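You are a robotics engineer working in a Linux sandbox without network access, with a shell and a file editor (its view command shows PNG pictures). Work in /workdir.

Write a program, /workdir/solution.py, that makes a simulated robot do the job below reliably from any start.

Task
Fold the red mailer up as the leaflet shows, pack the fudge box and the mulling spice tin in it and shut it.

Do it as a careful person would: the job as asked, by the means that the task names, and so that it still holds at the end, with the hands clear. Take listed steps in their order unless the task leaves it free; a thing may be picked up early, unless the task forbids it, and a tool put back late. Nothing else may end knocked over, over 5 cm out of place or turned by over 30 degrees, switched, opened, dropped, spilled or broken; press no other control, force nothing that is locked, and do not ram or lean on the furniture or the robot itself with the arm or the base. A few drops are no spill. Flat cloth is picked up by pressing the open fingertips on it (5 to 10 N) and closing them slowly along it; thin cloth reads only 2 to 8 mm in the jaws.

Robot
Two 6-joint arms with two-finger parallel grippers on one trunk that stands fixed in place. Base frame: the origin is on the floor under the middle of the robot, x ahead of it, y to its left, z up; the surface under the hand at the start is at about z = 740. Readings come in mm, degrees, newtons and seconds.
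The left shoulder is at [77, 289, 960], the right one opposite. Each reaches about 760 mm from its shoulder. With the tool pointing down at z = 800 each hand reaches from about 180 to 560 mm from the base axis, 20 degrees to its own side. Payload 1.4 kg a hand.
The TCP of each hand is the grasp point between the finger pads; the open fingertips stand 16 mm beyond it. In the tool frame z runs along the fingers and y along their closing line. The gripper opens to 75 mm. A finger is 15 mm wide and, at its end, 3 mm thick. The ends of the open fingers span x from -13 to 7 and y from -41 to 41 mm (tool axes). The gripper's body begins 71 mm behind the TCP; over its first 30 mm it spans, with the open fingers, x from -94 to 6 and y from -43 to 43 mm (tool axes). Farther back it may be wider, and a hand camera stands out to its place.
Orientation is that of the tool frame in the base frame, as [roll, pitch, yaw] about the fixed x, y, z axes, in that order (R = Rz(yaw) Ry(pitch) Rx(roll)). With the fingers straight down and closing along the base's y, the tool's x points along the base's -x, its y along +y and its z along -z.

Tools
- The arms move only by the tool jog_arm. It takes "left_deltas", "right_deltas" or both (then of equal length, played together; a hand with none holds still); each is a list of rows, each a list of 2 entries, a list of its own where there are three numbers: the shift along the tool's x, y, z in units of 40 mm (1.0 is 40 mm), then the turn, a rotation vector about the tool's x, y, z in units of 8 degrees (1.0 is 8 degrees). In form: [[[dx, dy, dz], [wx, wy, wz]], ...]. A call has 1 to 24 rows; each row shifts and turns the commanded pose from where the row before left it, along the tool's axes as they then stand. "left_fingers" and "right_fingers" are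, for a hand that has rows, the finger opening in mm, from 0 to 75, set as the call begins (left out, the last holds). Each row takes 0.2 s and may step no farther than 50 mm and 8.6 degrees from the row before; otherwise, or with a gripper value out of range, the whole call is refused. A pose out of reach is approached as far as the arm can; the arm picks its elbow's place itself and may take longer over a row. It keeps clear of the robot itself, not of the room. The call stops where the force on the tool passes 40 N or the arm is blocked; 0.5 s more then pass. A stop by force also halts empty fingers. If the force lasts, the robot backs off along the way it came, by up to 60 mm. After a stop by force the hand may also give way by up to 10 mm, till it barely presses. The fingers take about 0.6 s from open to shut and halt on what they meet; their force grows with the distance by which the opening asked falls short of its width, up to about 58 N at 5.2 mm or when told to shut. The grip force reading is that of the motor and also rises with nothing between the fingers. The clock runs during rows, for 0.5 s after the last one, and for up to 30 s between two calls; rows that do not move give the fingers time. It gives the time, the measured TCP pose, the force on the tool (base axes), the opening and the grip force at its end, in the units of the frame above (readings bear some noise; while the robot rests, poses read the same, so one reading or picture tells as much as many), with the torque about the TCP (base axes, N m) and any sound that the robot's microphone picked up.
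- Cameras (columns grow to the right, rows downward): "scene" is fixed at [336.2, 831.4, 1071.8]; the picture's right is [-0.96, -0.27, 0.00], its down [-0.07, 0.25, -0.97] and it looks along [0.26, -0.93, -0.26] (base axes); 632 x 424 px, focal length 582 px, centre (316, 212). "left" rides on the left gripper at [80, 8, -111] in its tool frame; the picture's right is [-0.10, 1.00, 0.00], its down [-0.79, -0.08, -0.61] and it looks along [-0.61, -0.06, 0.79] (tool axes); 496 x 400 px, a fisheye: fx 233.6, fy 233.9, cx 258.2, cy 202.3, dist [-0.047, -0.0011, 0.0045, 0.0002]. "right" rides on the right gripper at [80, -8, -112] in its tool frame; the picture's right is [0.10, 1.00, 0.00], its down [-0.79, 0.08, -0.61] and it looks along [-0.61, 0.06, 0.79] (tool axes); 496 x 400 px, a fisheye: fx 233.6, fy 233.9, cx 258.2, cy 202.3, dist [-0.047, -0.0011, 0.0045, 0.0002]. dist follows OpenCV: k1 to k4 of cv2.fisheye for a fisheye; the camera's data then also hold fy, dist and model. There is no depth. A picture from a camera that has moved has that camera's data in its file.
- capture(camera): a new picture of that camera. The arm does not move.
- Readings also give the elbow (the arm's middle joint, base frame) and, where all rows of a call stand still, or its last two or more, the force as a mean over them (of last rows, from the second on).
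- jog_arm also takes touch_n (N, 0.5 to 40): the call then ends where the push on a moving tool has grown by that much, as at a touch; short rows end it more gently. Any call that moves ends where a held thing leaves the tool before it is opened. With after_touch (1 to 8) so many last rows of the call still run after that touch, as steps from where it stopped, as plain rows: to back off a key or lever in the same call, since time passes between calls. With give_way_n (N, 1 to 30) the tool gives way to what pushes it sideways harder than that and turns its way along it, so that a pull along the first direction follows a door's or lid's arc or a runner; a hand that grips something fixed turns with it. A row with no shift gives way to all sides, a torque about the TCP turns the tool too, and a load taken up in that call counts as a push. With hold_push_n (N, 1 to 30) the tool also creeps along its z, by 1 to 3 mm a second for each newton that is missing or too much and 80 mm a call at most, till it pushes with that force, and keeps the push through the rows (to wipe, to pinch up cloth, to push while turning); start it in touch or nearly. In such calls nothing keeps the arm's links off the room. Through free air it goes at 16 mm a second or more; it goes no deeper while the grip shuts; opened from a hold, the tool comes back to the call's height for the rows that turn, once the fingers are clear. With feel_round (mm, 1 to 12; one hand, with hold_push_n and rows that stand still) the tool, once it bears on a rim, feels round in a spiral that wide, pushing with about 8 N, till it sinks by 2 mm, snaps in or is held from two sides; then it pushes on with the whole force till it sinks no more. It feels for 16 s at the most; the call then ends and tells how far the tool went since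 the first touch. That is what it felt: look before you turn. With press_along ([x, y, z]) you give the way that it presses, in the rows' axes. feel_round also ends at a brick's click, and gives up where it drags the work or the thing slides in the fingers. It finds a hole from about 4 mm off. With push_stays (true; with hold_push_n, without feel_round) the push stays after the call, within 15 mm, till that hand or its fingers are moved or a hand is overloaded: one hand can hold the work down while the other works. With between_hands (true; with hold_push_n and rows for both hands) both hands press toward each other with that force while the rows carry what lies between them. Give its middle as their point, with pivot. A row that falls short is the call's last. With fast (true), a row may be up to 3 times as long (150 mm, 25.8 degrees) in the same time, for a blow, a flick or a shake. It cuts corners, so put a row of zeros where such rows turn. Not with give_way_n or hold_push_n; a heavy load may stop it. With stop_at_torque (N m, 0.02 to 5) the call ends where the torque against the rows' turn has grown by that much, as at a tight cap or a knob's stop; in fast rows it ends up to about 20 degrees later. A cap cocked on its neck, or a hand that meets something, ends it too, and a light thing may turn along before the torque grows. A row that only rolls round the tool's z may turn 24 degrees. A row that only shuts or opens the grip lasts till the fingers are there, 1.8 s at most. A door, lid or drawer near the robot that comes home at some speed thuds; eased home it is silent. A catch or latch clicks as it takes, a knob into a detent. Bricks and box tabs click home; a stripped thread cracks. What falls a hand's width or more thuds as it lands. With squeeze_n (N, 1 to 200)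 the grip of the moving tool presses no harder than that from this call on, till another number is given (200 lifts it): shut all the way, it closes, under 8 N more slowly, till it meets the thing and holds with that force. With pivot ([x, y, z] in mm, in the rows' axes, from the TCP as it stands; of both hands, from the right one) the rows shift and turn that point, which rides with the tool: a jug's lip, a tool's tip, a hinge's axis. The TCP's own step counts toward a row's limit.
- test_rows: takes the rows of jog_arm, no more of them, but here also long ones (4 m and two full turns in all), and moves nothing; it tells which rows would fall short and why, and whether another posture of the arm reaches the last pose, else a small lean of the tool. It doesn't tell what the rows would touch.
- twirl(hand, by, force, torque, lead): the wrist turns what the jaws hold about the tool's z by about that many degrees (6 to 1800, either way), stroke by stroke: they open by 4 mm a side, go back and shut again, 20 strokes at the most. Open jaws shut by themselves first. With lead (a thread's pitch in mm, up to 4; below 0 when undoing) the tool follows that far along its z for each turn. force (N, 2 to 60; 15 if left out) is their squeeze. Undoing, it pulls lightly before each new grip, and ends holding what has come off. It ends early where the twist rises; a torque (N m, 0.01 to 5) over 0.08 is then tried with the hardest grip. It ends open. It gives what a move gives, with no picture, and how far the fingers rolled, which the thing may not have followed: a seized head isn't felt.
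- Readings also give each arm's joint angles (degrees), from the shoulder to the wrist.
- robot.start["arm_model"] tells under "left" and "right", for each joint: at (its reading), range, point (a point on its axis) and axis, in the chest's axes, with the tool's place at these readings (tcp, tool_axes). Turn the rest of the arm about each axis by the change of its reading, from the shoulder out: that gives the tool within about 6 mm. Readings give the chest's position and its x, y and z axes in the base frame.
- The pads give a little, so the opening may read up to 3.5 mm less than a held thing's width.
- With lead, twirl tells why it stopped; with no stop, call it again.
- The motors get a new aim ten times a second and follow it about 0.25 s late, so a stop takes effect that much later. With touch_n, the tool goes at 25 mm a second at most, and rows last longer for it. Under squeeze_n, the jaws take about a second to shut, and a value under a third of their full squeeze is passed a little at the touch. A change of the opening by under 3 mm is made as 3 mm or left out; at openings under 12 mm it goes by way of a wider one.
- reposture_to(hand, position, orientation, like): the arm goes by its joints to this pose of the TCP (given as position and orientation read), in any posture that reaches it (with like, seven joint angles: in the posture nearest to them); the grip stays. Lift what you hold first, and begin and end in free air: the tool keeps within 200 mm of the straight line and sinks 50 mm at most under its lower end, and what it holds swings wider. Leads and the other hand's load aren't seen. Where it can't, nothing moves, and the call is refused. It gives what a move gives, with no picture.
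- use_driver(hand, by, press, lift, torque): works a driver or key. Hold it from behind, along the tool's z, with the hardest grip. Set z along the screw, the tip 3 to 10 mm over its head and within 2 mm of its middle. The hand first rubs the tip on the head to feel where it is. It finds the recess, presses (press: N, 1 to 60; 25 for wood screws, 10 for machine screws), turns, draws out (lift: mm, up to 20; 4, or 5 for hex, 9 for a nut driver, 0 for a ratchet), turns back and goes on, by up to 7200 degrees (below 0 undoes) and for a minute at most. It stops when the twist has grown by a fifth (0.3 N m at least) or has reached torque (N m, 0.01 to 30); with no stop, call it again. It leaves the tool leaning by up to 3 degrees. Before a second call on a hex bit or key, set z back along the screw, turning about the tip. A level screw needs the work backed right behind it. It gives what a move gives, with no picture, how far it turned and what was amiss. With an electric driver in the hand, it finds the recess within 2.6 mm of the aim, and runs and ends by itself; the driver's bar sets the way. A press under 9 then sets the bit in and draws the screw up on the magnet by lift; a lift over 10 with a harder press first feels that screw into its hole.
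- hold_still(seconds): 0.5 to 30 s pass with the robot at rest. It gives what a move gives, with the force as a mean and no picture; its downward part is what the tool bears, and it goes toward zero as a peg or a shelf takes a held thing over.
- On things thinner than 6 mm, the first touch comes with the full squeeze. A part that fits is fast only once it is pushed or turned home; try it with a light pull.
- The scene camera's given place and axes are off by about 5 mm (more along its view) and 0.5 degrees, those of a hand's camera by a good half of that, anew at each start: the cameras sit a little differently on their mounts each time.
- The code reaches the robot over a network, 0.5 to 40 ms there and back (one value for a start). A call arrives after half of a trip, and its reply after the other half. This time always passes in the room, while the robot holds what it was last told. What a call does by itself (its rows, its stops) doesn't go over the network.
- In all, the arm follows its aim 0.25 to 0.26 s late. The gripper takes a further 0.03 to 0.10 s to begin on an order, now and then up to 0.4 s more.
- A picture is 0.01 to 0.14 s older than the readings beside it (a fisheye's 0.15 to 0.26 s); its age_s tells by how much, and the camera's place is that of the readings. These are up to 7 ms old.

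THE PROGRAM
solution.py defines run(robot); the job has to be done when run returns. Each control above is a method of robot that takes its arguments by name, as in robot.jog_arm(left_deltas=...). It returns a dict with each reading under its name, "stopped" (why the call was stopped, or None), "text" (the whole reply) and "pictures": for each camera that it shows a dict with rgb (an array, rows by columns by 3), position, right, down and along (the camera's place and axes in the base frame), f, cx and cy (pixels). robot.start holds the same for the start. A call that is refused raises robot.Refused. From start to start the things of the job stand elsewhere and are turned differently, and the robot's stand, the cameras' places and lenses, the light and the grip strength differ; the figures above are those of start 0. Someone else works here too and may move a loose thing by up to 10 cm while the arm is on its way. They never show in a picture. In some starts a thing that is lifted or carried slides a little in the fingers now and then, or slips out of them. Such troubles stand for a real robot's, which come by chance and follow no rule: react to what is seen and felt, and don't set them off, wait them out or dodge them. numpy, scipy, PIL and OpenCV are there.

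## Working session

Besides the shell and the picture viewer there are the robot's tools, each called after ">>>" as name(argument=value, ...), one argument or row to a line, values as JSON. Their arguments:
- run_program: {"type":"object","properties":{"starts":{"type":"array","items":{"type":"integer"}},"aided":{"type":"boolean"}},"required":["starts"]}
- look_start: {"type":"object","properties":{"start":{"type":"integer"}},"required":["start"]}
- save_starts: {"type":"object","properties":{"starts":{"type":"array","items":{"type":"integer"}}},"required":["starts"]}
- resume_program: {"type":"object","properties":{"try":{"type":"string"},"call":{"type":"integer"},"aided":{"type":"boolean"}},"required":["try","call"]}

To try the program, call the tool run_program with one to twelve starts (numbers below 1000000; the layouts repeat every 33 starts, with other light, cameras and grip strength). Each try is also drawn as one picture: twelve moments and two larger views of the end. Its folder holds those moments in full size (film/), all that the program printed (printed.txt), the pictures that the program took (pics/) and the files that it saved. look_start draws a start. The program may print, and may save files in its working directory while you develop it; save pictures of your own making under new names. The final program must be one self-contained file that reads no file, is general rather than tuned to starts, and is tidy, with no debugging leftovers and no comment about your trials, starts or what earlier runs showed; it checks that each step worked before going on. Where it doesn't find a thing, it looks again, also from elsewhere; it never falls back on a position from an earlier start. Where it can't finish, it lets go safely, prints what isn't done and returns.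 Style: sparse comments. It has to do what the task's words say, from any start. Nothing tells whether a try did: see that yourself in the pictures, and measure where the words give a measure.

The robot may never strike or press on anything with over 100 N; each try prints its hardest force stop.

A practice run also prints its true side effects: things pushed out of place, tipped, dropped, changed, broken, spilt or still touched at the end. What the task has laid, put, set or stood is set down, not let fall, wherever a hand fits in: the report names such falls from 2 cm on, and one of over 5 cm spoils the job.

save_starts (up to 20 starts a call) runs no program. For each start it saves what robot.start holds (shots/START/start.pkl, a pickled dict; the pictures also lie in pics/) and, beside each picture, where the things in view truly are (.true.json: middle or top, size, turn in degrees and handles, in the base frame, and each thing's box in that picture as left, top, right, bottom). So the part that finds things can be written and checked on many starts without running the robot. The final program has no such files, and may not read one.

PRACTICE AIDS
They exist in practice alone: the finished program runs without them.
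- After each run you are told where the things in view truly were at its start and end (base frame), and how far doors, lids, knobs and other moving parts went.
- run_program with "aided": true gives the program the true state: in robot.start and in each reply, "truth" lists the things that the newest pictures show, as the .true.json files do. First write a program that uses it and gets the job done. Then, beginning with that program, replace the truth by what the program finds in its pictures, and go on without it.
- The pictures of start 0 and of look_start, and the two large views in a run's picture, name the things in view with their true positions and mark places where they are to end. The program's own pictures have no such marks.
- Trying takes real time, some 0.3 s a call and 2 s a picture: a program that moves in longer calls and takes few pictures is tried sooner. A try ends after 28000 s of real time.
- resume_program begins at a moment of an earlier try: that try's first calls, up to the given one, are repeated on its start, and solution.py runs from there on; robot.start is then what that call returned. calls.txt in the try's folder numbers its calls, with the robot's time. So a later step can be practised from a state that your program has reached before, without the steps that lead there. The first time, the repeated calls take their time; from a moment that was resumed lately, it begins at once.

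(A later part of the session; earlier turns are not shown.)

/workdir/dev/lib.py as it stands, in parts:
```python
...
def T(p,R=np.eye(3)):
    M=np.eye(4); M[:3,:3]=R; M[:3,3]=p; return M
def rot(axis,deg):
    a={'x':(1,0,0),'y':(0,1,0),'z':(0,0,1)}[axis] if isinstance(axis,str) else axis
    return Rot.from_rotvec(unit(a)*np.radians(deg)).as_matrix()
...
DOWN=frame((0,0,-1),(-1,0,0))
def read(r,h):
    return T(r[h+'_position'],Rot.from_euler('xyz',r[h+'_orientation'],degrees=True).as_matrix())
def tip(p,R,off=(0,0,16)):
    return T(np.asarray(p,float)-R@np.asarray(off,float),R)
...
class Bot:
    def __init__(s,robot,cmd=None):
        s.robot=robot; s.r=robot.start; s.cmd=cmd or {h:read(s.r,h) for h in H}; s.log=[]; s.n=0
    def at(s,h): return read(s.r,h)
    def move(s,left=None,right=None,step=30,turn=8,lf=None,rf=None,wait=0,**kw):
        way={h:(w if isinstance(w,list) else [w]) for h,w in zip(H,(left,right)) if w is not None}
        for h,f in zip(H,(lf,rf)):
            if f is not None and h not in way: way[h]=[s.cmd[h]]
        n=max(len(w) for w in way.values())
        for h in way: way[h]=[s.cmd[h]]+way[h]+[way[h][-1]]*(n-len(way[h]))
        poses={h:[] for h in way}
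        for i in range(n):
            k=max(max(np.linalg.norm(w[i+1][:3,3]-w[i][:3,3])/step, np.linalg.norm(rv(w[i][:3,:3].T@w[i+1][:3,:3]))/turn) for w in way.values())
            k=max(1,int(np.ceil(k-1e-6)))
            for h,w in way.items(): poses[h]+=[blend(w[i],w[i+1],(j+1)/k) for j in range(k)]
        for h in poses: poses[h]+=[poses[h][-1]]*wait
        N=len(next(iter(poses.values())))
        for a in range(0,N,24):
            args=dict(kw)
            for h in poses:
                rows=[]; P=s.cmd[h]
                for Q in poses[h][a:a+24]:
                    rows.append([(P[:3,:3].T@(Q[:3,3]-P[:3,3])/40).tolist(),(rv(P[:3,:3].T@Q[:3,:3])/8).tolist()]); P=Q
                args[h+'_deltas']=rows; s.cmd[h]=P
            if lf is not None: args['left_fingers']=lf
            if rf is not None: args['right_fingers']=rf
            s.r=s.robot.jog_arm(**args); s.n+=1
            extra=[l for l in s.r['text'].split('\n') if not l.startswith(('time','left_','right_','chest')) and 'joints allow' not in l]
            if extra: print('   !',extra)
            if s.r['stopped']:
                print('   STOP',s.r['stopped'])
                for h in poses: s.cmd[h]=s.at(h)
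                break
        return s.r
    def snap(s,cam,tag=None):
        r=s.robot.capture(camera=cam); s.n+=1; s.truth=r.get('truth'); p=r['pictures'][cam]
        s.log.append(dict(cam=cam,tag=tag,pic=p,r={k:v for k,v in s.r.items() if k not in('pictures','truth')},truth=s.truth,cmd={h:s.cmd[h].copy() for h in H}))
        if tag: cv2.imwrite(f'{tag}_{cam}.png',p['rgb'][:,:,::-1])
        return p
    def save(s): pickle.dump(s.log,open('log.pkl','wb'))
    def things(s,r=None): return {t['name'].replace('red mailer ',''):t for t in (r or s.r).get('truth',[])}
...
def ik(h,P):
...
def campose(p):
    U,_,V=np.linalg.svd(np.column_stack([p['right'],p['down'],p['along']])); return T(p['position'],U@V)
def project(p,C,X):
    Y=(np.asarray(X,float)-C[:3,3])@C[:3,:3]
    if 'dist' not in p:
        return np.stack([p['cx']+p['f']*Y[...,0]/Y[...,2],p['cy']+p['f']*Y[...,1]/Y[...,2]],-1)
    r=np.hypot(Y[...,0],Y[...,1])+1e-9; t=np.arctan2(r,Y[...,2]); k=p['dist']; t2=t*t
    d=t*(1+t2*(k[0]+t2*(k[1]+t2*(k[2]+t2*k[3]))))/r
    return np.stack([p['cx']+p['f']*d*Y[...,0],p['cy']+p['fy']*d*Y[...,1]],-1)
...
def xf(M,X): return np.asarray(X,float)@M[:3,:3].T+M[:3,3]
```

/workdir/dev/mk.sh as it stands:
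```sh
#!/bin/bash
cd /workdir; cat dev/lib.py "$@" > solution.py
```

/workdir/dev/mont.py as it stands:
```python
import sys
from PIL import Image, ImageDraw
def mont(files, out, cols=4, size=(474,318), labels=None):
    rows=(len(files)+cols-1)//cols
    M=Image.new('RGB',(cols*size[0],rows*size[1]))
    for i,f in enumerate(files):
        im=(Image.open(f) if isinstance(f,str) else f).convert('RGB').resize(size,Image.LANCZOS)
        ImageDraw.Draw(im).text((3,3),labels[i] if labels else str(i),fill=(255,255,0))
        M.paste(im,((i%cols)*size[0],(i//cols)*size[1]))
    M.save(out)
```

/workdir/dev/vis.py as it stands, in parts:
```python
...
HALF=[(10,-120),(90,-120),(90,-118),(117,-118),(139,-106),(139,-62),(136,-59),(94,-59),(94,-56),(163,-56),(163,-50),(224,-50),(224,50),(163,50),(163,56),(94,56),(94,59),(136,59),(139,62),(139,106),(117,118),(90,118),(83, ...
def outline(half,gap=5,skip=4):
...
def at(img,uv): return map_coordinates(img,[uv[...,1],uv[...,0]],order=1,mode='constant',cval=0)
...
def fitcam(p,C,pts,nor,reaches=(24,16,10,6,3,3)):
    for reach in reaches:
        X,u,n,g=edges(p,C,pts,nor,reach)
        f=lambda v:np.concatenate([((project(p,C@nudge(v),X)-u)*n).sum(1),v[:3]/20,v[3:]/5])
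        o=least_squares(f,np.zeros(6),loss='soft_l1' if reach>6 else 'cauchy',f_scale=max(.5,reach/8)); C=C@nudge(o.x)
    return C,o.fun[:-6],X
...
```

>>> run_program(
  starts=[3],
)

```text
start 3: the program ran to its end; ended at 20 s after 14 calls; force stops 0; side effects: none; picture: runs/005_start3/film.png
truly, at the start (base frame, mm): red mailer middle [446.0, 32.0, 741.0], turned -70.0 degrees; fudge box middle [530.0, 288.0, 749.0], turned 11.0 degrees; red mailer inside top [450.0, 33.0, 743.0], turned -70.0 degrees; mulling spice tin middle [420.0, -378.0, 749.0], turned 51.0 degrees; red mailer right front ear middle [405.0, -106.0, 741.0], turned to -0.0 degrees (shut 90.0, open 0.0); red mailer front wall middle [364.0, 1.0, 741.0], turned to 0.0 degrees (shut 90.0, open 0.0); red mailer right outer wall middle [489.0, -85.0, 741.0], turned to -0.0 degrees (shut 90.0, open 0.0); red mailer right wall top middle [502.0, -118.0, 741.0], turned to 0.0 degrees (shut 90.0, open 0.0); red mailer right inner wall middle [514.0, -150.0, 741.0], turned to 0.0 degrees (shut 90.0, open 0.0); red mailer left inner wall middle [378.0, 214.0, 741.0], turned to 0.0 degrees (shut 90.0, open 0.0); red mailer left front ear middle [324.0, 110.0, 741.0], turned to -0.0 degrees (shut 90.0, open 0.0); red mailer left wall top middle [390.0, 182.0, 741.0], turned to 0.0 degrees (shut 90.0, open 0.0); red mailer right back ear middle [567.0, -45.0, 741.0], turned to 0.0 degrees (shut 90.0, open 0.0); red mailer back wall middle [528.0, 63.0, 741.0], turned to -0.0 degrees (shut 90.0, open 0.0); red mailer left outer wall middle [402.0, 149.0, 741.0], turned to -0.0 degrees (shut 90.0, open 0.0); red mailer left back ear middle [487.0, 170.0, 741.0], turned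 to 0.0 degrees (shut 90.0, open 0.0)
truly, at the end (base frame, mm): red mailer middle [446.0, 32.0, 741.0], turned -70.0 degrees; fudge box middle [530.0, 288.0, 749.0], turned 11.0 degrees; red mailer inside top [450.0, 33.0, 743.0], turned -70.0 degrees; mulling spice tin middle [420.0, -378.0, 749.0], turned 51.0 degrees; red mailer right front ear middle [405.0, -106.0, 741.0], turned to -0.0 degrees (shut 90.0, open 0.0); red mailer right inner wall middle [514.0, -150.0, 741.0], turned to 0.0 degrees (shut 90.0, open 0.0); red mailer right wall top middle [502.0, -118.0, 741.0], turned to 0.0 degrees (shut 90.0, open 0.0); red mailer left inner wall middle [378.0, 214.0, 741.0], turned to 0.0 degrees (shut 90.0, open 0.0); red mailer right outer wall middle [489.0, -85.0, 741.0], turned to -0.0 degrees (shut 90.0, open 0.0); red mailer front wall middle [364.0, 1.0, 741.0], turned to 0.0 degrees (shut 90.0, open 0.0); red mailer left wall top middle [390.0, 182.0, 741.0], turned to 0.0 degrees (shut 90.0, open 0.0); red mailer left outer wall middle [402.0, 149.0, 741.0], turned to -0.0 degrees (shut 90.0, open 0.0); red mailer left front ear middle [324.0, 110.0, 741.0], turned to -0.0 degrees (shut 90.0, open 0.0); red mailer right back ear middle [567.0, -45.0, 741.0], turned to 0.0 degrees (shut 90.0, open 0.0); red mailer left back ear middle [487.0, 170.0, 741.0], turned to 0.0 degrees (shut 90.0, open 0.0)
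truly, parts that move: red mailer right front ear turns from 90 (shut) to 0 (open) degrees: -0 at the start, -0 to -0 on the way, -0 at the end; red mailer front wall turns from 90 (shut) to 0 (open) degrees: 0 at the start, 0 to 0 on the way, 0 at the end; red mailer right outer wall turns from 90 (shut) to 0 (open) degrees: -0 at the start, -0 to -0 on the way, -0 at the end; red mailer right wall top turns from 90 (shut) to 0 (open) degrees: 0 at the start, 0 to 0 on the way, 0 at the end; red mailer right inner wall turns from 90 (shut) to 0 (open) degrees: 0 at the start, 0 to 0 on the way, 0 at the end; red mailer left inner wall turns from 90 (shut) to 0 (open) degrees: 0 at the start, 0 to 0 on the way, 0 at the end; red mailer left front ear turns from 90 (shut) to 0 (open) degrees: -0 at the start, -0 to -0 on the way, -0 at the end; red mailer left wall top turns from 90 (shut) to 0 (open) degrees: 0 at the start, 0 to 0 on the way, 0 at the end
[[  -0.9   -0.1    0.4   55.1]
 [  -0.4    0.2   -0.9  868.2]
 [   0.    -1.    -0.2 1052.7]
 [   0.     0.     0.     1. ]]
[243.4 491.1 907.7]
(array([-43.4,   9.8, 110.5,  59.7,  90. , -16.9]), np.float64(28.312175773078025))
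[3] g          l: tip[243.8 492.5 895.1] err[0.3 1.2 3.4] F[-0.1  0.1  0.9] w75.0 r: tip[ 300.1 -298.3  934.6] err[0.1 1.7 0.6] F[-0.5 -0.2 -0.1] w75.0 | 
(array([-43.4,   9.8, 110.5,  59.7,  90. , -16.9]), np.float64(28.312175773078025))
[5] g          l: tip[243.6 492.3 894.7] err[0.1 1.  3. ] F[ 0.4  0.9 -0.7] w0.0 r: tip[ 300.1 -298.4  934.6] err[0.1 1.6 0.6] F[-0.4  0.3 -0.2] w75.0 | 
(array([ -36.8,   -1.5,  122.8,   58.8,   90. , -100.2]), np.float64(17.76688238008147))
[7] g          l: tip[243.6 492.5 891.4] err[ 0.3  1.4 -0.3] F[ 0.5  0.6 -0.1] w74.8 r: tip[ 300.  -298.5  934.5] err[0.  1.5 0.5] F[-0.3 -0.3  0.3] w75.0 | 
(array([ -36.8,   -1.5,  122.8,   58.8,   90. , -100.2]), np.float64(17.76688238008147))
[9] g          l: tip[242.9 491.9 891.3] err[-0.4  0.8 -0.4] F[ 0.5 -0.7  0.8] w0.0 r: tip[ 300.  -298.5  934.5] err[0.  1.5 0.5] F[ 0.1  0.3 -0.4] w75.0 | 
(array([-38.2,   5.5, 115.4,  59.1,  90. , -56.7]), np.float64(28.931859334693996))
[11] g          l: tip[241.8 489.5 890.9] err[-1.5 -1.6 -0.8] F[-0.4 -0.3 -0.4] w0.0 r: tip[ 300.  -298.6  934.5] err[0.  1.4 0.5] F[ 0.3 -0.5  0.1] w75.0 | 
(array([-54.6,   4.7, 116.3,  59. ,  90. ,  61.9]), np.float64(29.01043228668847))
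[14] g          l: tip[243.  491.3 890.6] err[-0.3  0.3 -1.1] F[0.  0.6 0.6] w0.0 r: tip[ 300.  -298.6  934.5] err[0.  1.4 0.5] F[-1.   0.4 -0.1] w75.0 |
```

```bash
cd /workdir; cat > dev/t1.py <<'E'
exec(open('/workdir/dev/lib.py').read())
L=pickle.load(open('runs/005_start3/log.pkl','rb'))
ims=[]
for i,ax in ((0,0),(2,1),(3,1),(5,1)):
    p=L[i]['pic']; C=campose(p); P=read(L[i]['r'],'left')
    g,gz=np.meshgrid(np.arange(-130,130,.55),np.arange(-260,40,.55))
    X=np.stack([g,g*0,gz] if ax==0 else [g*0,g,gz],-1)
    uv=project(p,C,xf(P,X)).astype(np.float32)
    im=cv2.remap(p['rgb'],uv[...,0],uv[...,1],cv2.INTER_CUBIC); im=(255*(im/255.)**.55).astype(np.uint8)
    for v in range(-120,130,20): cv2.line(im,(int((v+130)/.55),0),(int((v+130)/.55),600),(0,255,255) if v==0 else (0,110,110),1)
    for v in range(-260,40,20): cv2.line(im,(0,int((v+260)/.55)),(600,int((v+260)/.55)),(0,255,255) if v==0 else (0,110,110),1)
    ims.append(im)
cv2.imwrite('dev/a.png',np.hstack(ims)[:,:,::-1])
E
python3 dev/t1.py
```

```text
(no output)
```

View /workdir/dev/a.png

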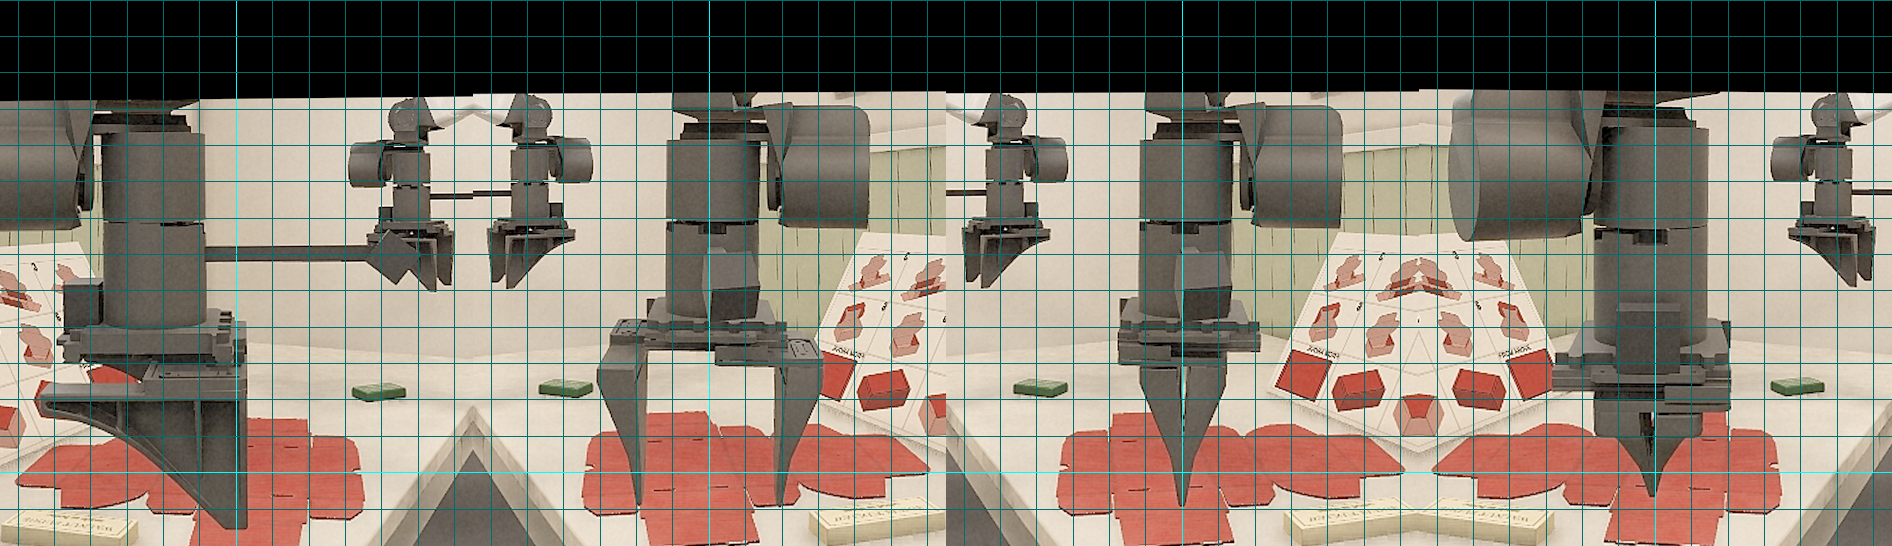

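```bash
cd /workdir; pip list 2>/dev/null | head -40; python3 - <<'E'
import re
s=open('/workdir/dev/vis.py').read()
s=re.sub(r"HALF=\[.*\]\n","HALF=[(11,-120),(89,-120),(91,-116.5),(116,-116.5),(141,-103.5),(141,-61),(94,-61),(94,-58),(156,-58),(156,-53),(163,-52.5),(223.5,-51),(223.5,51),(163,52.5),(156,53),(156,58),(94,58),(94,61),(141,61),(141,103.5),(116,116.5),(91,116.5),(83,122),(100,127),(120,146),(134,170),(134,203),(83,221),(82,229),(77,229),(77,266),(72,279),(59,284)]\n",s,1)
open('/workdir/dev/vis.py','w').write(s)
E
cat > dev/ex.py <<'E'
def boxpose(th):
    m=th['red mailer']; return T([*m['centre'][:2],740],rot('z',m['yaw']))
class Ex(Bot):
    def start(s):
        s.B=boxpose(s.things()); s.E={h:np.linalg.inv(s.B) for h in H}
    def loc(s,h,tag=None):
        p=s.snap(h,tag); pts,nor=outline(HALF)
        C,res,X=fitcam(p,s.E[h]@campose(p),pts,nor); s.E[h]=C@np.linalg.inv(campose(p))
        print('loc',h,len(res),res.std().round(2),'tip',s.tipb(h))
    def tipb(s,h): return (s.E[h]@s.at(h)@[0,0,16,1])[:3]
    def w(s,h,p,R): 
        P=np.linalg.inv(s.E[h])@tip(p,R); q,m=ik(h,P)
        if m<1: print('  REACH',h,p,q,m)
        return P
    def go(s,h,pts,R,**kw):
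        pts=np.atleast_2d(pts); Rs=R if isinstance(R,list) else [R]*len(pts)
        return s.move(**{h:[s.w(h,p,r) for p,r in zip(pts,Rs)]},**kw)
    def sh(s,tag,hs=H):
        o=f'[{s.n}] {tag:8s}'
        for h in hs:
            A=s.at(h); Rb=s.E[h][:3,:3]; o+=f" {h[0]}:{s.tipb(h)} e{Rb@(A[:3,3]-s.cmd[h][:3,3])} F{Rb@np.array(s.r.get(h+'_mean force',s.r[h+'_wrist_force']))} w{s.r[h+'_width']:.0f}"
        th=s.things()
        o+=' | '+' '.join(f"{''.join(w[0] for w in n.split())}={t['now']:.0f}" for n,t in sorted(th.items()) if abs(t.get('now',0))>0.6)
        if 'red mailer' in th: m=th['red mailer']; o+=f" | {m['centre']} {m['yaw']} t{m['tilt']}"
        print(o)
def lean(az,tilt,roll=0):
    """Tool pointing toward azimuth az (box frame), tilt from straight down; roll 0: camera behind/below."""
    return rot('z',az)@rot('y',-tilt)@DOWN@rot('z',roll)
E
cat > dev/e2.py <<'E'
def run(robot):
    b=Ex(robot); b.start()
    b.move(right=T([280,-250,950],DOWN),lf=0,rf=0)
    RL=lean(10,30); RR=lean(110,15)
    b.go('left',[-50,20,130],RL,wait=2); b.loc('left')
    b.go('left',[-50,20,40],RL,wait=2); b.loc('left','l')
    for z in (15,10,5,0,-5,-10,-15):
        b.go('left',[-50,20,z],RL,wait=2); b.sh(f'z{z}',['left'])
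    b.go('right',[80,-130,110],RR,wait=2); b.loc('right')
    b.go('right',[55,-135,30],RR,wait=2); b.loc('right','r')
    for z in (10,5,0,-5):
        b.go('right',[55,-135,z],RR,wait=2); b.sh(f'z{z}',['right'])
    for y in (-130,-125,-120,-115,-110):
        b.go('right',[55,y,-3],RR,wait=2); b.sh(f'y{y}',['right'])
    b.snap('scene','a')
    for a in (5,10,20,30,45,60,75,90):
        b.go('right',[55,-56.5-56*np.cos(np.radians(a)),56*np.sin(np.radians(a))],RR,wait=2,step=5); b.sh(f'a{a}',['right'])
    b.snap('scene','b')
    b.go('right',[55,-110,50],RR,wait=2,step=10); b.sh('rel',['right'])
    for i in range(3):
        b.r=robot.hold_still(seconds=3); b.sh('hold',['right'])
    b.snap('scene','c')
    b.save()
E
dev/mk.sh dev/vis.py dev/ex.py dev/e2.py
```

```text
<stdin>:3: DeprecationWarning: 'count' is passed as positional argument
```

>>> run_program(
  starts=[13],
  aided=true,
)

```text
start 13: the program ran to its end; ended at 52 s after 40 calls; force stops 0; side effects: gift box is still touched; picture: runs/006_start13/film.png
truly, at the start (base frame, mm): red mailer middle [406.0, 78.0, 741.0], turned -74.0 degrees; fudge box middle [277.0, 409.0, 749.0], turned -10.0 degrees; red mailer inside top [410.0, 79.0, 743.0], turned -74.0 degrees; mulling spice tin middle [468.0, -221.0, 749.0], turned 7.0 degrees; red mailer left inner wall middle [351.0, 264.0, 741.0], turned to 0.0 degrees (shut 90.0, open 0.0); red mailer right front ear middle [356.0, -57.0, 741.0], turned to -0.0 degrees (shut 90.0, open 0.0); red mailer left wall top middle [361.0, 232.0, 741.0], turned to 0.0 degrees (shut 90.0, open 0.0); red mailer left outer wall middle [371.0, 198.0, 741.0], turned to -0.0 degrees (shut 90.0, open 0.0); red mailer right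 outer wall middle [442.0, -42.0, 741.0], turned to -0.0 degrees (shut 90.0, open 0.0); red mailer front wall middle [322.0, 53.0, 741.0], turned to 0.0 degrees (shut 90.0, open 0.0); red mailer right wall top middle [452.0, -75.0, 741.0], turned to 0.0 degrees (shut 90.0, open 0.0); red mailer left back ear middle [457.0, 213.0, 741.0], turned to 0.0 degrees (shut 90.0, open 0.0); red mailer left front ear middle [291.0, 164.0, 741.0], turned to -0.0 degrees (shut 90.0, open 0.0); red mailer right inner wall middle [461.0, -108.0, 741.0], turned to 0.0 degrees (shut 90.0, open 0.0); red mailer left lid wing middle [544.0, 229.0, 741.0], turned to 0.0 degrees (shut 90.0, open 0.0); red mailer right back ear middle [522.0, -7.0, 741.0], turned to 0.0 degrees (shut 90.0, open 0.0)
truly, at the end (base frame, mm): red mailer middle [408.0, 77.0, 741.0], turned -74.0 degrees; fudge box middle [277.0, 409.0, 749.0], turned -10.0 degrees; red mailer inside top [412.0, 78.0, 743.0], turned -74.0 degrees; mulling spice tin middle [468.0, -221.0, 749.0], turned 7.0 degrees; red mailer left outer wall middle [373.0, 197.0, 742.0], turned to 0.0 degrees (shut 90.0, open 0.0); red mailer left back ear middle [459.0, 212.0, 742.0], turned to 0.0 degrees (shut 90.0, open 0.0); red mailer front wall middle [324.0, 52.0, 742.0], turned to -0.0 degrees (shut 90.0, open 0.0); red mailer right front ear middle [358.0, -58.0, 742.0], turned to 0.0 degrees (shut 90.0, open 0.0); red mailer back wall middle [493.0, 102.0, 741.0], turned to 0.0 degrees (shut 90.0, open 0.0); red mailer left wall top middle [363.0, 230.0, 742.0], turned to -0.0 degrees (shut 90.0, open 0.0); red mailer left front ear middle [293.0, 163.0, 742.0], turned to 0.0 degrees (shut 90.0, open 0.0); red mailer left inner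 wall middle [353.0, 263.0, 742.0], turned to -0.0 degrees (shut 90.0, open 0.0); red mailer right outer wall middle [444.0, -43.0, 742.0], turned to -0.0 degrees (shut 90.0, open 0.0); red mailer left lid wing middle [546.0, 227.0, 742.0], turned to 0.0 degrees (shut 90.0, open 0.0); red mailer right wall top middle [454.0, -76.0, 742.0], turned to -0.0 degrees (shut 90.0, open 0.0); red mailer lid middle [576.0, 126.0, 741.0], turned to -0.0 degrees (shut 90.0, open 0.0)
truly, parts that move: red mailer left inner wall turns from 90 (shut) to 0 (open) degrees: 0 at the start, 0 to 0 on the way, -0 at the end; red mailer right front ear turns from 90 (shut) to 0 (open) degrees: -0 at the start, -0 to -0 on the way, 0 at the end; red mailer left wall top turns from 90 (shut) to 0 (open) degrees: 0 at the start, 0 to 0 on the way, -0 at the end; red mailer left outer wall turns from 90 (shut) to 0 (open) degrees: -0 at the start, -0 to -0 on the way, 0 at the end; red mailer right outer wall turns from 90 (shut) to 0 (open) degrees: -0 at the start, -0 to -0 on the way, -0 at the end; red mailer front wall turns from 90 (shut) to 0 (open) degrees: 0 at the start, 0 to 0 on the way, -0 at the end; red mailer right wall top turns from 90 (shut) to 0 (open) degrees: 0 at the start, 0 to 0 on the way, -0 at the end; red mailer left back ear turns from 90 (shut) to 0 (open) degrees: 0 at the start, 0 to 0 on the way, 0 at the end
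6 -2.9 14.8] w0 |  | [407.0, 78.0, 741.0] -74.0 t0
loc right 200 0.31 tip [  72.8 -140.   111.4]
loc right 199 0.3 tip [  58.  -136.1   34.5]
[17] z10      r:[  56.6 -132.7   15.7] e[1.6 2.2 5.7] F[ 0.2 -0.3  0.5] w0 |  | [408.0, 77.0, 741.0] -74.0 t0
[18] z5       r:[  56.4 -132.3   10.8] e[1.3 2.5 5.8] F[-0.1  0.3  0.2] w0 |  | [408.0, 77.0, 741.0] -74.0 t0
[19] z0       r:[  56.  -131.8    6. ] e[0.9 3.1 5.9] F[ 0.1 -0.   0.7] w0 |  | [408.0, 77.0, 741.0] -74.0 t0
[20] z-5      r:[  56.  -131.3    1.9] e[0.9 3.5 6.9] F[ 0.5 -0.7  6.2] w0 |  | [408.0, 77.0, 741.0] -74.0 t0
[21] y-130    r:[  56.9 -130.5    1.8] e[ 1.9 -0.6  4.8] F[ 0.9 -2.5  1.9] w0 |  | [408.0, 77.0, 741.0] -74.0 t0
[22] y-125    r:[  57.2 -130.1    1.8] e[ 2.1 -5.   4.9] F[ 1.3 -2.5  2.5] w0 |  | [408.0, 77.0, 741.0] -74.0 t0
[23] y-120    r:[  57.3 -129.8    1.8] e[ 2.1 -9.5  4.9] F[ 1.1 -3.8  3.7] w0 |  | [408.0, 77.0, 741.0] -74.0 t0
[24] y-115    r:[  57.6 -129.7    2.4] e[  2.4 -14.1   5.5] F[ 0.8 -4.4  4.2] w0 |  | [408.0, 77.0, 741.0] -74.0 t0
[25] y-110    r:[  57.5 -129.4    2.4] e[  2.4 -18.5   5.6] F[ 1.2 -5.1  4.9] w0 |  | [408.0, 77.0, 741.0] -74.0 t0
[27] a5       r:[  55.9 -125.9    3. ] e[  0.8 -12.9  -1.8] F[ 0.1 -1.3  0.3] w0 |  | [408.0, 77.0, 741.0] -74.0 t0
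[28] a10      r:[  54.1 -122.1    5.3] e[-0.9 -9.9 -4.3] F[ 0.  -0.6 -0.3] w0 |  | [408.0, 77.0, 741.0] -74.0 t0
[29] a20      r:[  54.1 -115.2   11.3] e[-0.9 -5.7 -7.8] F[-0.3  0.1 -0.6] w0 |  | [408.0, 77.0, 741.0] -74.0 t0
[30] a30      r:[  54.2 -110.    19.4] e[-0.8 -4.7 -8.5] F[-0.3 -0.2 -0.3] w0 |  | [408.0, 77.0, 741.0] -74.0 t0
[31] a45      r:[  54.3 -100.5   31.4] e[-0.6 -4.1 -8.1] F[ 0.2 -0.4 -0.8] w0 |  | [408.0, 77.0, 741.0] -74.0 t0
[32] a60      r:[ 53.  -86.2  47.1] e[-1.9 -1.6 -1.4] F[ 0.4 -0.8 -0. ] w0 |  | [408.0, 77.0, 741.0] -74.0 t0
[33] a75      r:[ 52.4 -72.2  55.9] e[-2.5 -1.3  1.7] F[ 0.8 -1.8  0.2] w0 |  | [408.0, 77.0, 741.0] -74.0 t0
[34] a90      r:[ 51.9 -57.4  58.5] e[-3.  -1.   2.5] F[ 0.5 -1.9 -0.3] w0 |  | [408.0, 77.0, 741.0] -74.0 t0
[36] rel      r:[  56.1 -110.6   45.8] e[ 1.1 -0.3 -4.1] F[-0.6  1.6 -0.7] w0 |  | [408.0, 77.0, 741.0] -74.0 t0
[36] hold     r:[  56.  -110.9   45.8] e[ 1.  -0.6 -4.1] F[-0.4  1.1 -0.2] w0 |  | [408.0, 77.0, 741.0] -74.0 t0
[36] hold     r:[  56.  -111.    45.8] e[ 1.  -0.6 -4.1] F[-0.4  1.  -0.2] w0 |  | [408.0, 77.0, 741.0] -74.0 t0
[36] hold     r:[  56.  -111.3   45.9] e[ 1. -1. -4.] F[-0.4  1.  -0.2] w0 |  | [408.0, 77.0, 741.0] -74.0 t0
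```

```bash
cd /workdir; head -12 runs/006_start13/printed.txt; cat > dev/v.py <<'E'
import sys,glob,os
sys.path.insert(0,'/workdir/dev')
from mont import mont
from PIL import Image
# usage: v.py run tag1 tag2 ... [crop=l,t,r,b] [cols=n] [w=px]
a=sys.argv[1:]; o=dict(x.split('=') for x in a if '=' in x); a=[x for x in a if '=' not in x]
runs=sorted(glob.glob('/workdir/runs/*'))
d=runs[-1] if a[0]=='-' else [r for r in runs if os.path.basename(r).startswith(a[0])][-1]
fs=[]
for t in a[1:]: fs+=sorted(glob.glob(f'{d}/{t}_*.png') or glob.glob(f'{d}/{t}.png') or glob.glob(f'{d}/{t}'),key=os.path.getmtime)
ims=[]
for f in fs:
    im=Image.open(f).convert('RGB')
    if 'crop' in o and im.size[0]>600: im=im.crop(tuple(map(int,o['crop'].split(','))))
    if 'hcrop' in o and im.size[0]==496: im=im.crop(tuple(map(int,o['hcrop'].split(','))))
    ims.append(im.point(lambda v:int(255*(v/255)**.75)))
w=int(o.get('w',520)); cols=min(int(o.get('cols',3)),len(ims))
mont(ims,'/workdir/dev/a.png',cols,(w,int(w*ims[0].size[1]/ims[0].size[0])),[os.path.basename(f)[:-4] for f in fs])
E
python3 dev/v.py - a b c l r crop=150,30,500,310
```

```text
loc left 213 0.4 tip [-59.   18.1 129. ]
loc left 200 0.47 tip [-48.6  32.5  45.4]
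[6] z15      l:[-48.9  22.3  20.9] e[1.  2.1 5.8] F[-0.3 -0.1  0.8] w0 |  | [406.0, 78.0, 741.0] -74.0 t0
[7] z10      l:[-49.4  21.8  14.5] e[0.4 1.7 4.4] F[0.3 0.4 0.8] w0 |  | [406.0, 78.0, 741.0] -74.0 t0
[8] z5       l:[-49.7  21.5  10. ] e[0.2 1.5 4.9] F[0.2 0.2 0.6] w0 |  | [406.0, 78.0, 741.0] -74.0 t0
[9] z0       l:[-50.   21.4   5.5] e[-0.2  1.4  5.4] F[-0.8 -0.2  2. ] w0 |  | [406.0, 78.0, 741.0] -74.0 t0
[10] z-5      l:[-50.1  21.2   4.8] e[-0.2  1.2  9.7] F[-1.5 -1.3  6.3] w0 |  | [406.0, 78.0, 741.0] -74.0 t0
[11] z-10     l:[-49.8  21.2   4.3] e[ 0.   1.2 14.2] F[-3.4 -2.4 10.4] w0 |  | [406.0, 78.0, 741.0] -74.0 t0
[12] z-15     l:[-49.5  21.9   3.5] e[ 0.3  1.8 18.4] F[-4.6 -2.9 14.8] w0 |  | [407.0, 78.0, 741.0] -74.0 t0
loc right 200 0.31 tip [  72.8 -140.   111.4]
loc right 199 0.3 tip [  58.  -136.1   34.5]
[17] z10      r:[  56.6 -132.7   15.7] e[1.6 2.2 5.7] F[ 0.2 -0.3  0.5] w0 |  | [408.0, 77.0, 741.0] -74.0 t0
```

View /workdir/dev/a.png

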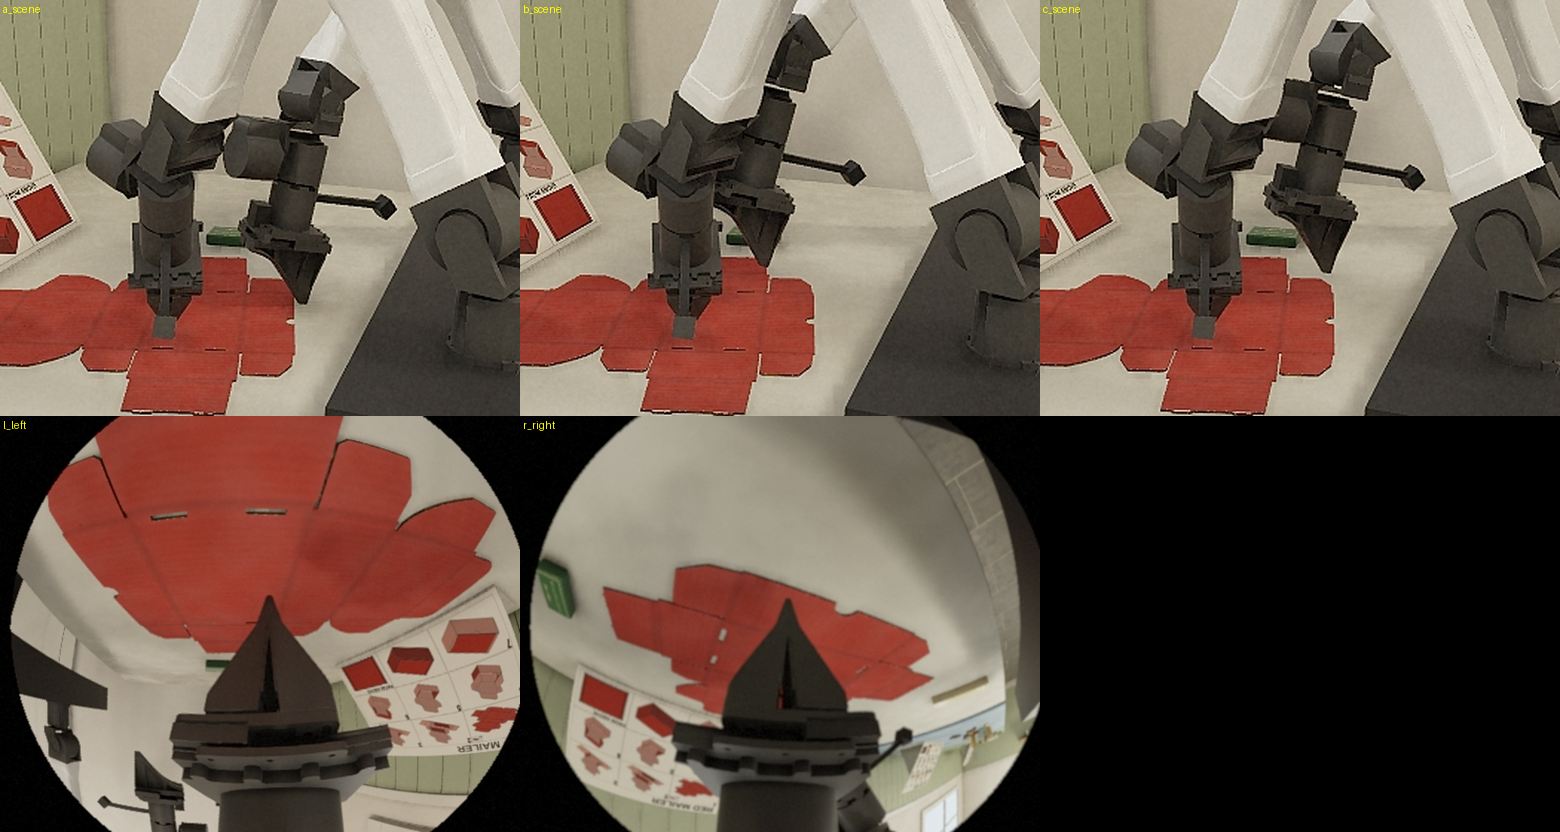

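```bash
cd /workdir; python3 - <<'E'
s=open('/workdir/dev/lib.py').read()
s=s.replace("s.r=s.robot.jog_arm(**args); s.n+=1","s.r=s.robot.jog_arm(**args); s.n+=1; s.moves.append(({h:s.cmd[h].copy() for h in H},{k:v for k,v in s.r.items() if k not in('pictures','truth')}))")
s=s.replace("s.log=[]; s.n=0","s.log=[]; s.n=0; s.moves=[]").replace("pickle.dump(s.log,open('log.pkl','wb'))","pickle.dump(s.log,open('log.pkl','wb')); pickle.dump(s.moves,open('moves.pkl','wb'))")
open('/workdir/dev/lib.py','w').write(s)
E
cat > dev/e2.py <<'E'
def run(robot):
    b=Ex(robot); b.start()
    b.move(right=T([280,-250,950],DOWN),lf=0,rf=75)
    RL=lean(10,30); RR=lean(90,15,-90)
    print(RR)
    b.go('left',[-50,20,130],RL,wait=2); b.loc('left')
    b.go('left',[-50,20,40],RL,wait=2); b.loc('left')
    for z in (10,0,-10):
        b.go('left',[-50,20,z],RL,wait=2); b.sh(f'z{z}',['left'])
    o=RR[:,1]*np.sign(RR[1,1])*37.5
    b.go('right',[80,-130,110]+o,RR,wait=2); b.loc('right')
    b.go('right',[55,-130,30]+o,RR,wait=2); b.loc('right','r')
    print(o)
    for z in (5,-3):
        b.go('right',[55,-130,z]+o,RR,wait=2); b.sh(f'z{z}',['right'])
    for y,z in ((-115,-3),(-100,-3),(-100,-1),(-100,1),(-100,3),(-100,6)):
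        b.go('right',[55,y,z]+o,RR,wait=2); b.sh(f'y{y}',['right'])
    b.snap('scene','a'); b.snap('right','a')
    for a in (15,20,30,45,60,75,90):
        b.go('right',[55,-56.5-45*np.cos(np.radians(a)),45*np.sin(np.radians(a))]+o,RR,wait=2,step=5); b.sh(f'a{a}',['right'])
    b.snap('scene','b')
    b.go('right',[55,-100,40]+o,RR,wait=2,step=10); b.sh('rel',['right'])
    for i in range(3):
        b.move(right=b.cmd['right'],wait=15); b.sh('hold',['right'])
    b.snap('scene','c')
    b.save()
E
dev/mk.sh dev/vis.py dev/ex.py dev/e2.py
```

```text
(no output)
```

>>> run_program(
  starts=[13],
  aided=true,
)

```text
start 13: the program ran to its end; ended at 47 s after 35 calls; force stops 0; side effects: gift box is still touched; picture: runs/007_start13/film.png
truly, at the start (base frame, mm): red mailer middle [406.0, 78.0, 741.0], turned -74.0 degrees; fudge box middle [277.0, 409.0, 749.0], turned -10.0 degrees; red mailer inside top [410.0, 79.0, 743.0], turned -74.0 degrees; mulling spice tin middle [468.0, -221.0, 749.0], turned 7.0 degrees; red mailer left inner wall middle [351.0, 264.0, 741.0], turned to 0.0 degrees (shut 90.0, open 0.0); red mailer right front ear middle [356.0, -57.0, 741.0], turned to -0.0 degrees (shut 90.0, open 0.0); red mailer left wall top middle [361.0, 232.0, 741.0], turned to 0.0 degrees (shut 90.0, open 0.0); red mailer left outer wall middle [371.0, 198.0, 741.0], turned to -0.0 degrees (shut 90.0, open 0.0); red mailer right outer wall middle [442.0, -42.0, 741.0], turned to -0.0 degrees (shut 90.0, open 0.0); red mailer front wall middle [322.0, 53.0, 741.0], turned to 0.0 degrees (shut 90.0, open 0.0); red mailer right wall top middle [452.0, -75.0, 741.0], turned to 0.0 degrees (shut 90.0, open 0.0); red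 mailer left back ear middle [457.0, 213.0, 741.0], turned to 0.0 degrees (shut 90.0, open 0.0); red mailer left front ear middle [291.0, 164.0, 741.0], turned to -0.0 degrees (shut 90.0, open 0.0); red mailer right inner wall middle [461.0, -108.0, 741.0], turned to 0.0 degrees (shut 90.0, open 0.0); red mailer left lid wing middle [544.0, 229.0, 741.0], turned to 0.0 degrees (shut 90.0, open 0.0); red mailer right back ear middle [522.0, -7.0, 741.0], turned to 0.0 degrees (shut 90.0, open 0.0)
truly, at the end (base frame, mm): red mailer middle [420.0, 78.0, 741.0], turned -72.0 degrees; fudge box middle [277.0, 409.0, 749.0], turned -10.0 degrees; red mailer inside top [424.0, 79.0, 743.0], turned -72.0 degrees; mulling spice tin middle [468.0, -221.0, 749.0], turned 7.0 degrees; red mailer left outer wall middle [381.0, 197.0, 742.0], turned to 0.0 degrees (shut 90.0, open 0.0); red mailer front wall middle [336.0, 51.0, 742.0], turned to 0.1 degrees (shut 90.0, open 0.0); red mailer left back ear middle [467.0, 214.0, 742.0], turned to 0.0 degrees (shut 90.0, open 0.0); red mailer right front ear middle [372.0, -58.0, 742.0], turned to 0.0 degrees (shut 90.0, open 0.0); red mailer back wall middle [504.0, 105.0, 741.0], turned to 0.0 degrees (shut 90.0, open 0.0); red mailer left wall top middle [371.0, 230.0, 742.0], turned to -0.0 degrees (shut 90.0, open 0.0); red mailer right outer wall middle [458.0, -41.0, 742.0], turned to 0.0 degrees (shut 90.0, open 0.0); red mailer left front ear middle [302.0, 161.0, 742.0], turned to 0.0 degrees (shut 90.0, open 0.0); red mailer left inner wall middle [360.0, 263.0, 742.0], turned to -0.0 degrees (shut 90.0, open 0.0); red mailer right wall top middle [469.0, -74.0, 742.0], turned to -0.0 degrees (shut 90.0, open 0.0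); red mailer left lid wing middle [554.0, 231.0, 742.0], turned to 0.0 degrees (shut 90.0, open 0.0); red mailer lid middle [586.0, 131.0, 741.0], turned to 0.0 degrees (shut 90.0, open 0.0)
truly, parts that move: red mailer left inner wall turns from 90 (shut) to 0 (open) degrees: 0 at the start, 0 to 0 on the way, -0 at the end; red mailer right front ear turns from 90 (shut) to 0 (open) degrees: -0 at the start, -0 to -0 on the way, 0 at the end; red mailer left wall top turns from 90 (shut) to 0 (open) degrees: 0 at the start, 0 to 0 on the way, -0 at the end; red mailer left outer wall turns from 90 (shut) to 0 (open) degrees: -0 at the start, -0 to -0 on the way, 0 at the end; red mailer right outer wall turns from 90 (shut) to 0 (open) degrees: -0 at the start, -0 to -0 on the way, 0 at the end; red mailer front wall turns from 90 (shut) to 0 (open) degrees: 0 at the start, 0 to 0.1 on the way, 0.1 at the end; red mailer right wall top turns from 90 (shut) to 0 (open) degrees: 0 at the start, 0 to 0 on the way, -0 at the end; red mailer left back ear turns from 90 (shut) to 0 (open) degrees: 0 at the start, 0 to 0 on the way, 0 at the end
.0 t0
[8] z-10     l:[-49.7  22.3   4. ] e[ 0.2  2.2 13.9] F[-3.5 -2.2 10. ] w0 |  | [406.0, 78.0, 741.0] -74.0 t0
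loc right 234 0.37 tip [  77.7 -102.8  124. ]
loc right 181 0.52 tip [ 56.6 -93.6  46.7]
[ 0.  36.2  9.7]
[13] z5       r:[ 55.1 -90.7  22.9] e[0.2 3.  8.1] F[ 0.3 -0.4  0.5] w75 |  | [407.0, 78.0, 741.0] -74.0 t0
[14] z-3      r:[ 54.3 -90.   15.5] e[-0.7  3.6  8.7] F[-0.2  0.4  0.7] w75 |  | [407.0, 78.0, 741.0] -74.0 t0
[15] y-115    r:[ 55.9 -87.2  11. ] e[ 0.8 -8.1  4.3] F[ 0.9 -2.4  1.2] w75 |  | [407.0, 78.0, 741.0] -74.0 t0
[16] y-100    r:[ 56.1 -82.6  10.3] e[  1.  -18.    3.8] F[ 0.5 -4.6  3. ] w75 |  | [407.0, 78.0, 741.0] -74.0 t0
[17] y-100    r:[ 57.  -80.7  10.8] e[  1.9 -16.1   2.3] F[ 0.7 -2.1  0.5] w75 |  | [408.0, 78.0, 741.0] -73.0 t0
[18] y-100    r:[ 58.5 -78.7  11.2] e[  3.4 -14.2   0.6] F[ 1.2 -2.2  0.4] w75 |  | [410.0, 77.0, 741.0] -73.0 t0
[19] y-100    r:[ 58.5 -78.6  11.3] e[  3.4 -14.1  -1.3] F[ 1.5 -2.8 -0.3] w75 |  | [410.0, 77.0, 741.0] -73.0 t0
[20] y-100    r:[ 58.1 -77.5  12.2] e[  3.  -13.   -3.3] F[ 0.6 -1.9  0.2] w75 |  | [411.0, 77.0, 741.0] -72.0 t0
[23] a15      r:[ 55.4 -72.1  16.3] e[ 0.4 -7.8 -5. ] F[ 0.1 -0.4  0. ] w75 |  | [413.0, 77.0, 741.0] -71.0 t0
[24] a20      r:[ 53.7 -69.7  18.1] e[-1.2 -6.8 -6.9] F[-0.1 -0.3 -0.7] w75 |  | [413.0, 77.0, 741.0] -71.0 t0
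[25] a30      r:[ 54.7 -65.2  22.7] e[-0.3 -5.6 -9.4] F[-0.6 -0.4 -1.1] w75 |  | [413.0, 77.0, 741.0] -71.0 t0
[26] a45      r:[ 54.1 -56.5  33.8] e[-0.8 -4.1 -7.7] F[ 0.4 -0.8 -0.6] w75 |  | [413.0, 77.0, 741.0] -71.0 t0
[27] a60      r:[ 56.8 -54.6  42.9] e[  1.7 -11.3  -5.7] F[ 0.6 -2.3 -1.8] w75 |  | [413.0, 77.0, 741.0] -71.0 t0
[28] a75      r:[ 60.6 -53.2  46.7] e[  5.1 -20.2  -6.2] F[ 1.1 -3.9 -2.4] w75 |  | [417.0, 76.0, 741.0] -72.0 t0
   ! ['right hand out of reach, approached as far as the arm can: row 3 (row 3: the arm would meet the other arm; short by 4.0 mm and 0.0 degrees)']
[29] a90      r:[ 60.9 -50.5  48. ] e[  5.3 -28.9  -6.4] F[ 1.1 -4.7 -2. ] w75 |  | [420.0, 78.0, 741.0] -72.0 t0
[31] rel      r:[ 57.8 -68.7  42.9] e[ 2.7 -4.5 -6.7] F[-0.6  1.1 -0.4] w75 |  | [420.0, 78.0, 741.0] -72.0 t0
[32] hold     r:[ 57.7 -68.9  42.9] e[ 2.7 -4.7 -6.7] F[-0.6  1.1 -0.3] w75 |  | [420.0, 78.0, 741.0] -72.0 t0
[33] hold     r:[ 57.6 -68.9  43. ] e[ 2.5 -4.8 -6.6] F[-0.5  0.9 -0.3] w75 |  | [420.0, 78.0, 741.0] -72.0 t0
[34] hold     r:[ 57.5 -69.   43.1] e[ 2.5 -4.9 -6.5] F[-0.4  0.9 -0.3] w75 |  | [420.0, 78.0, 741.0] -72.0 t0
```

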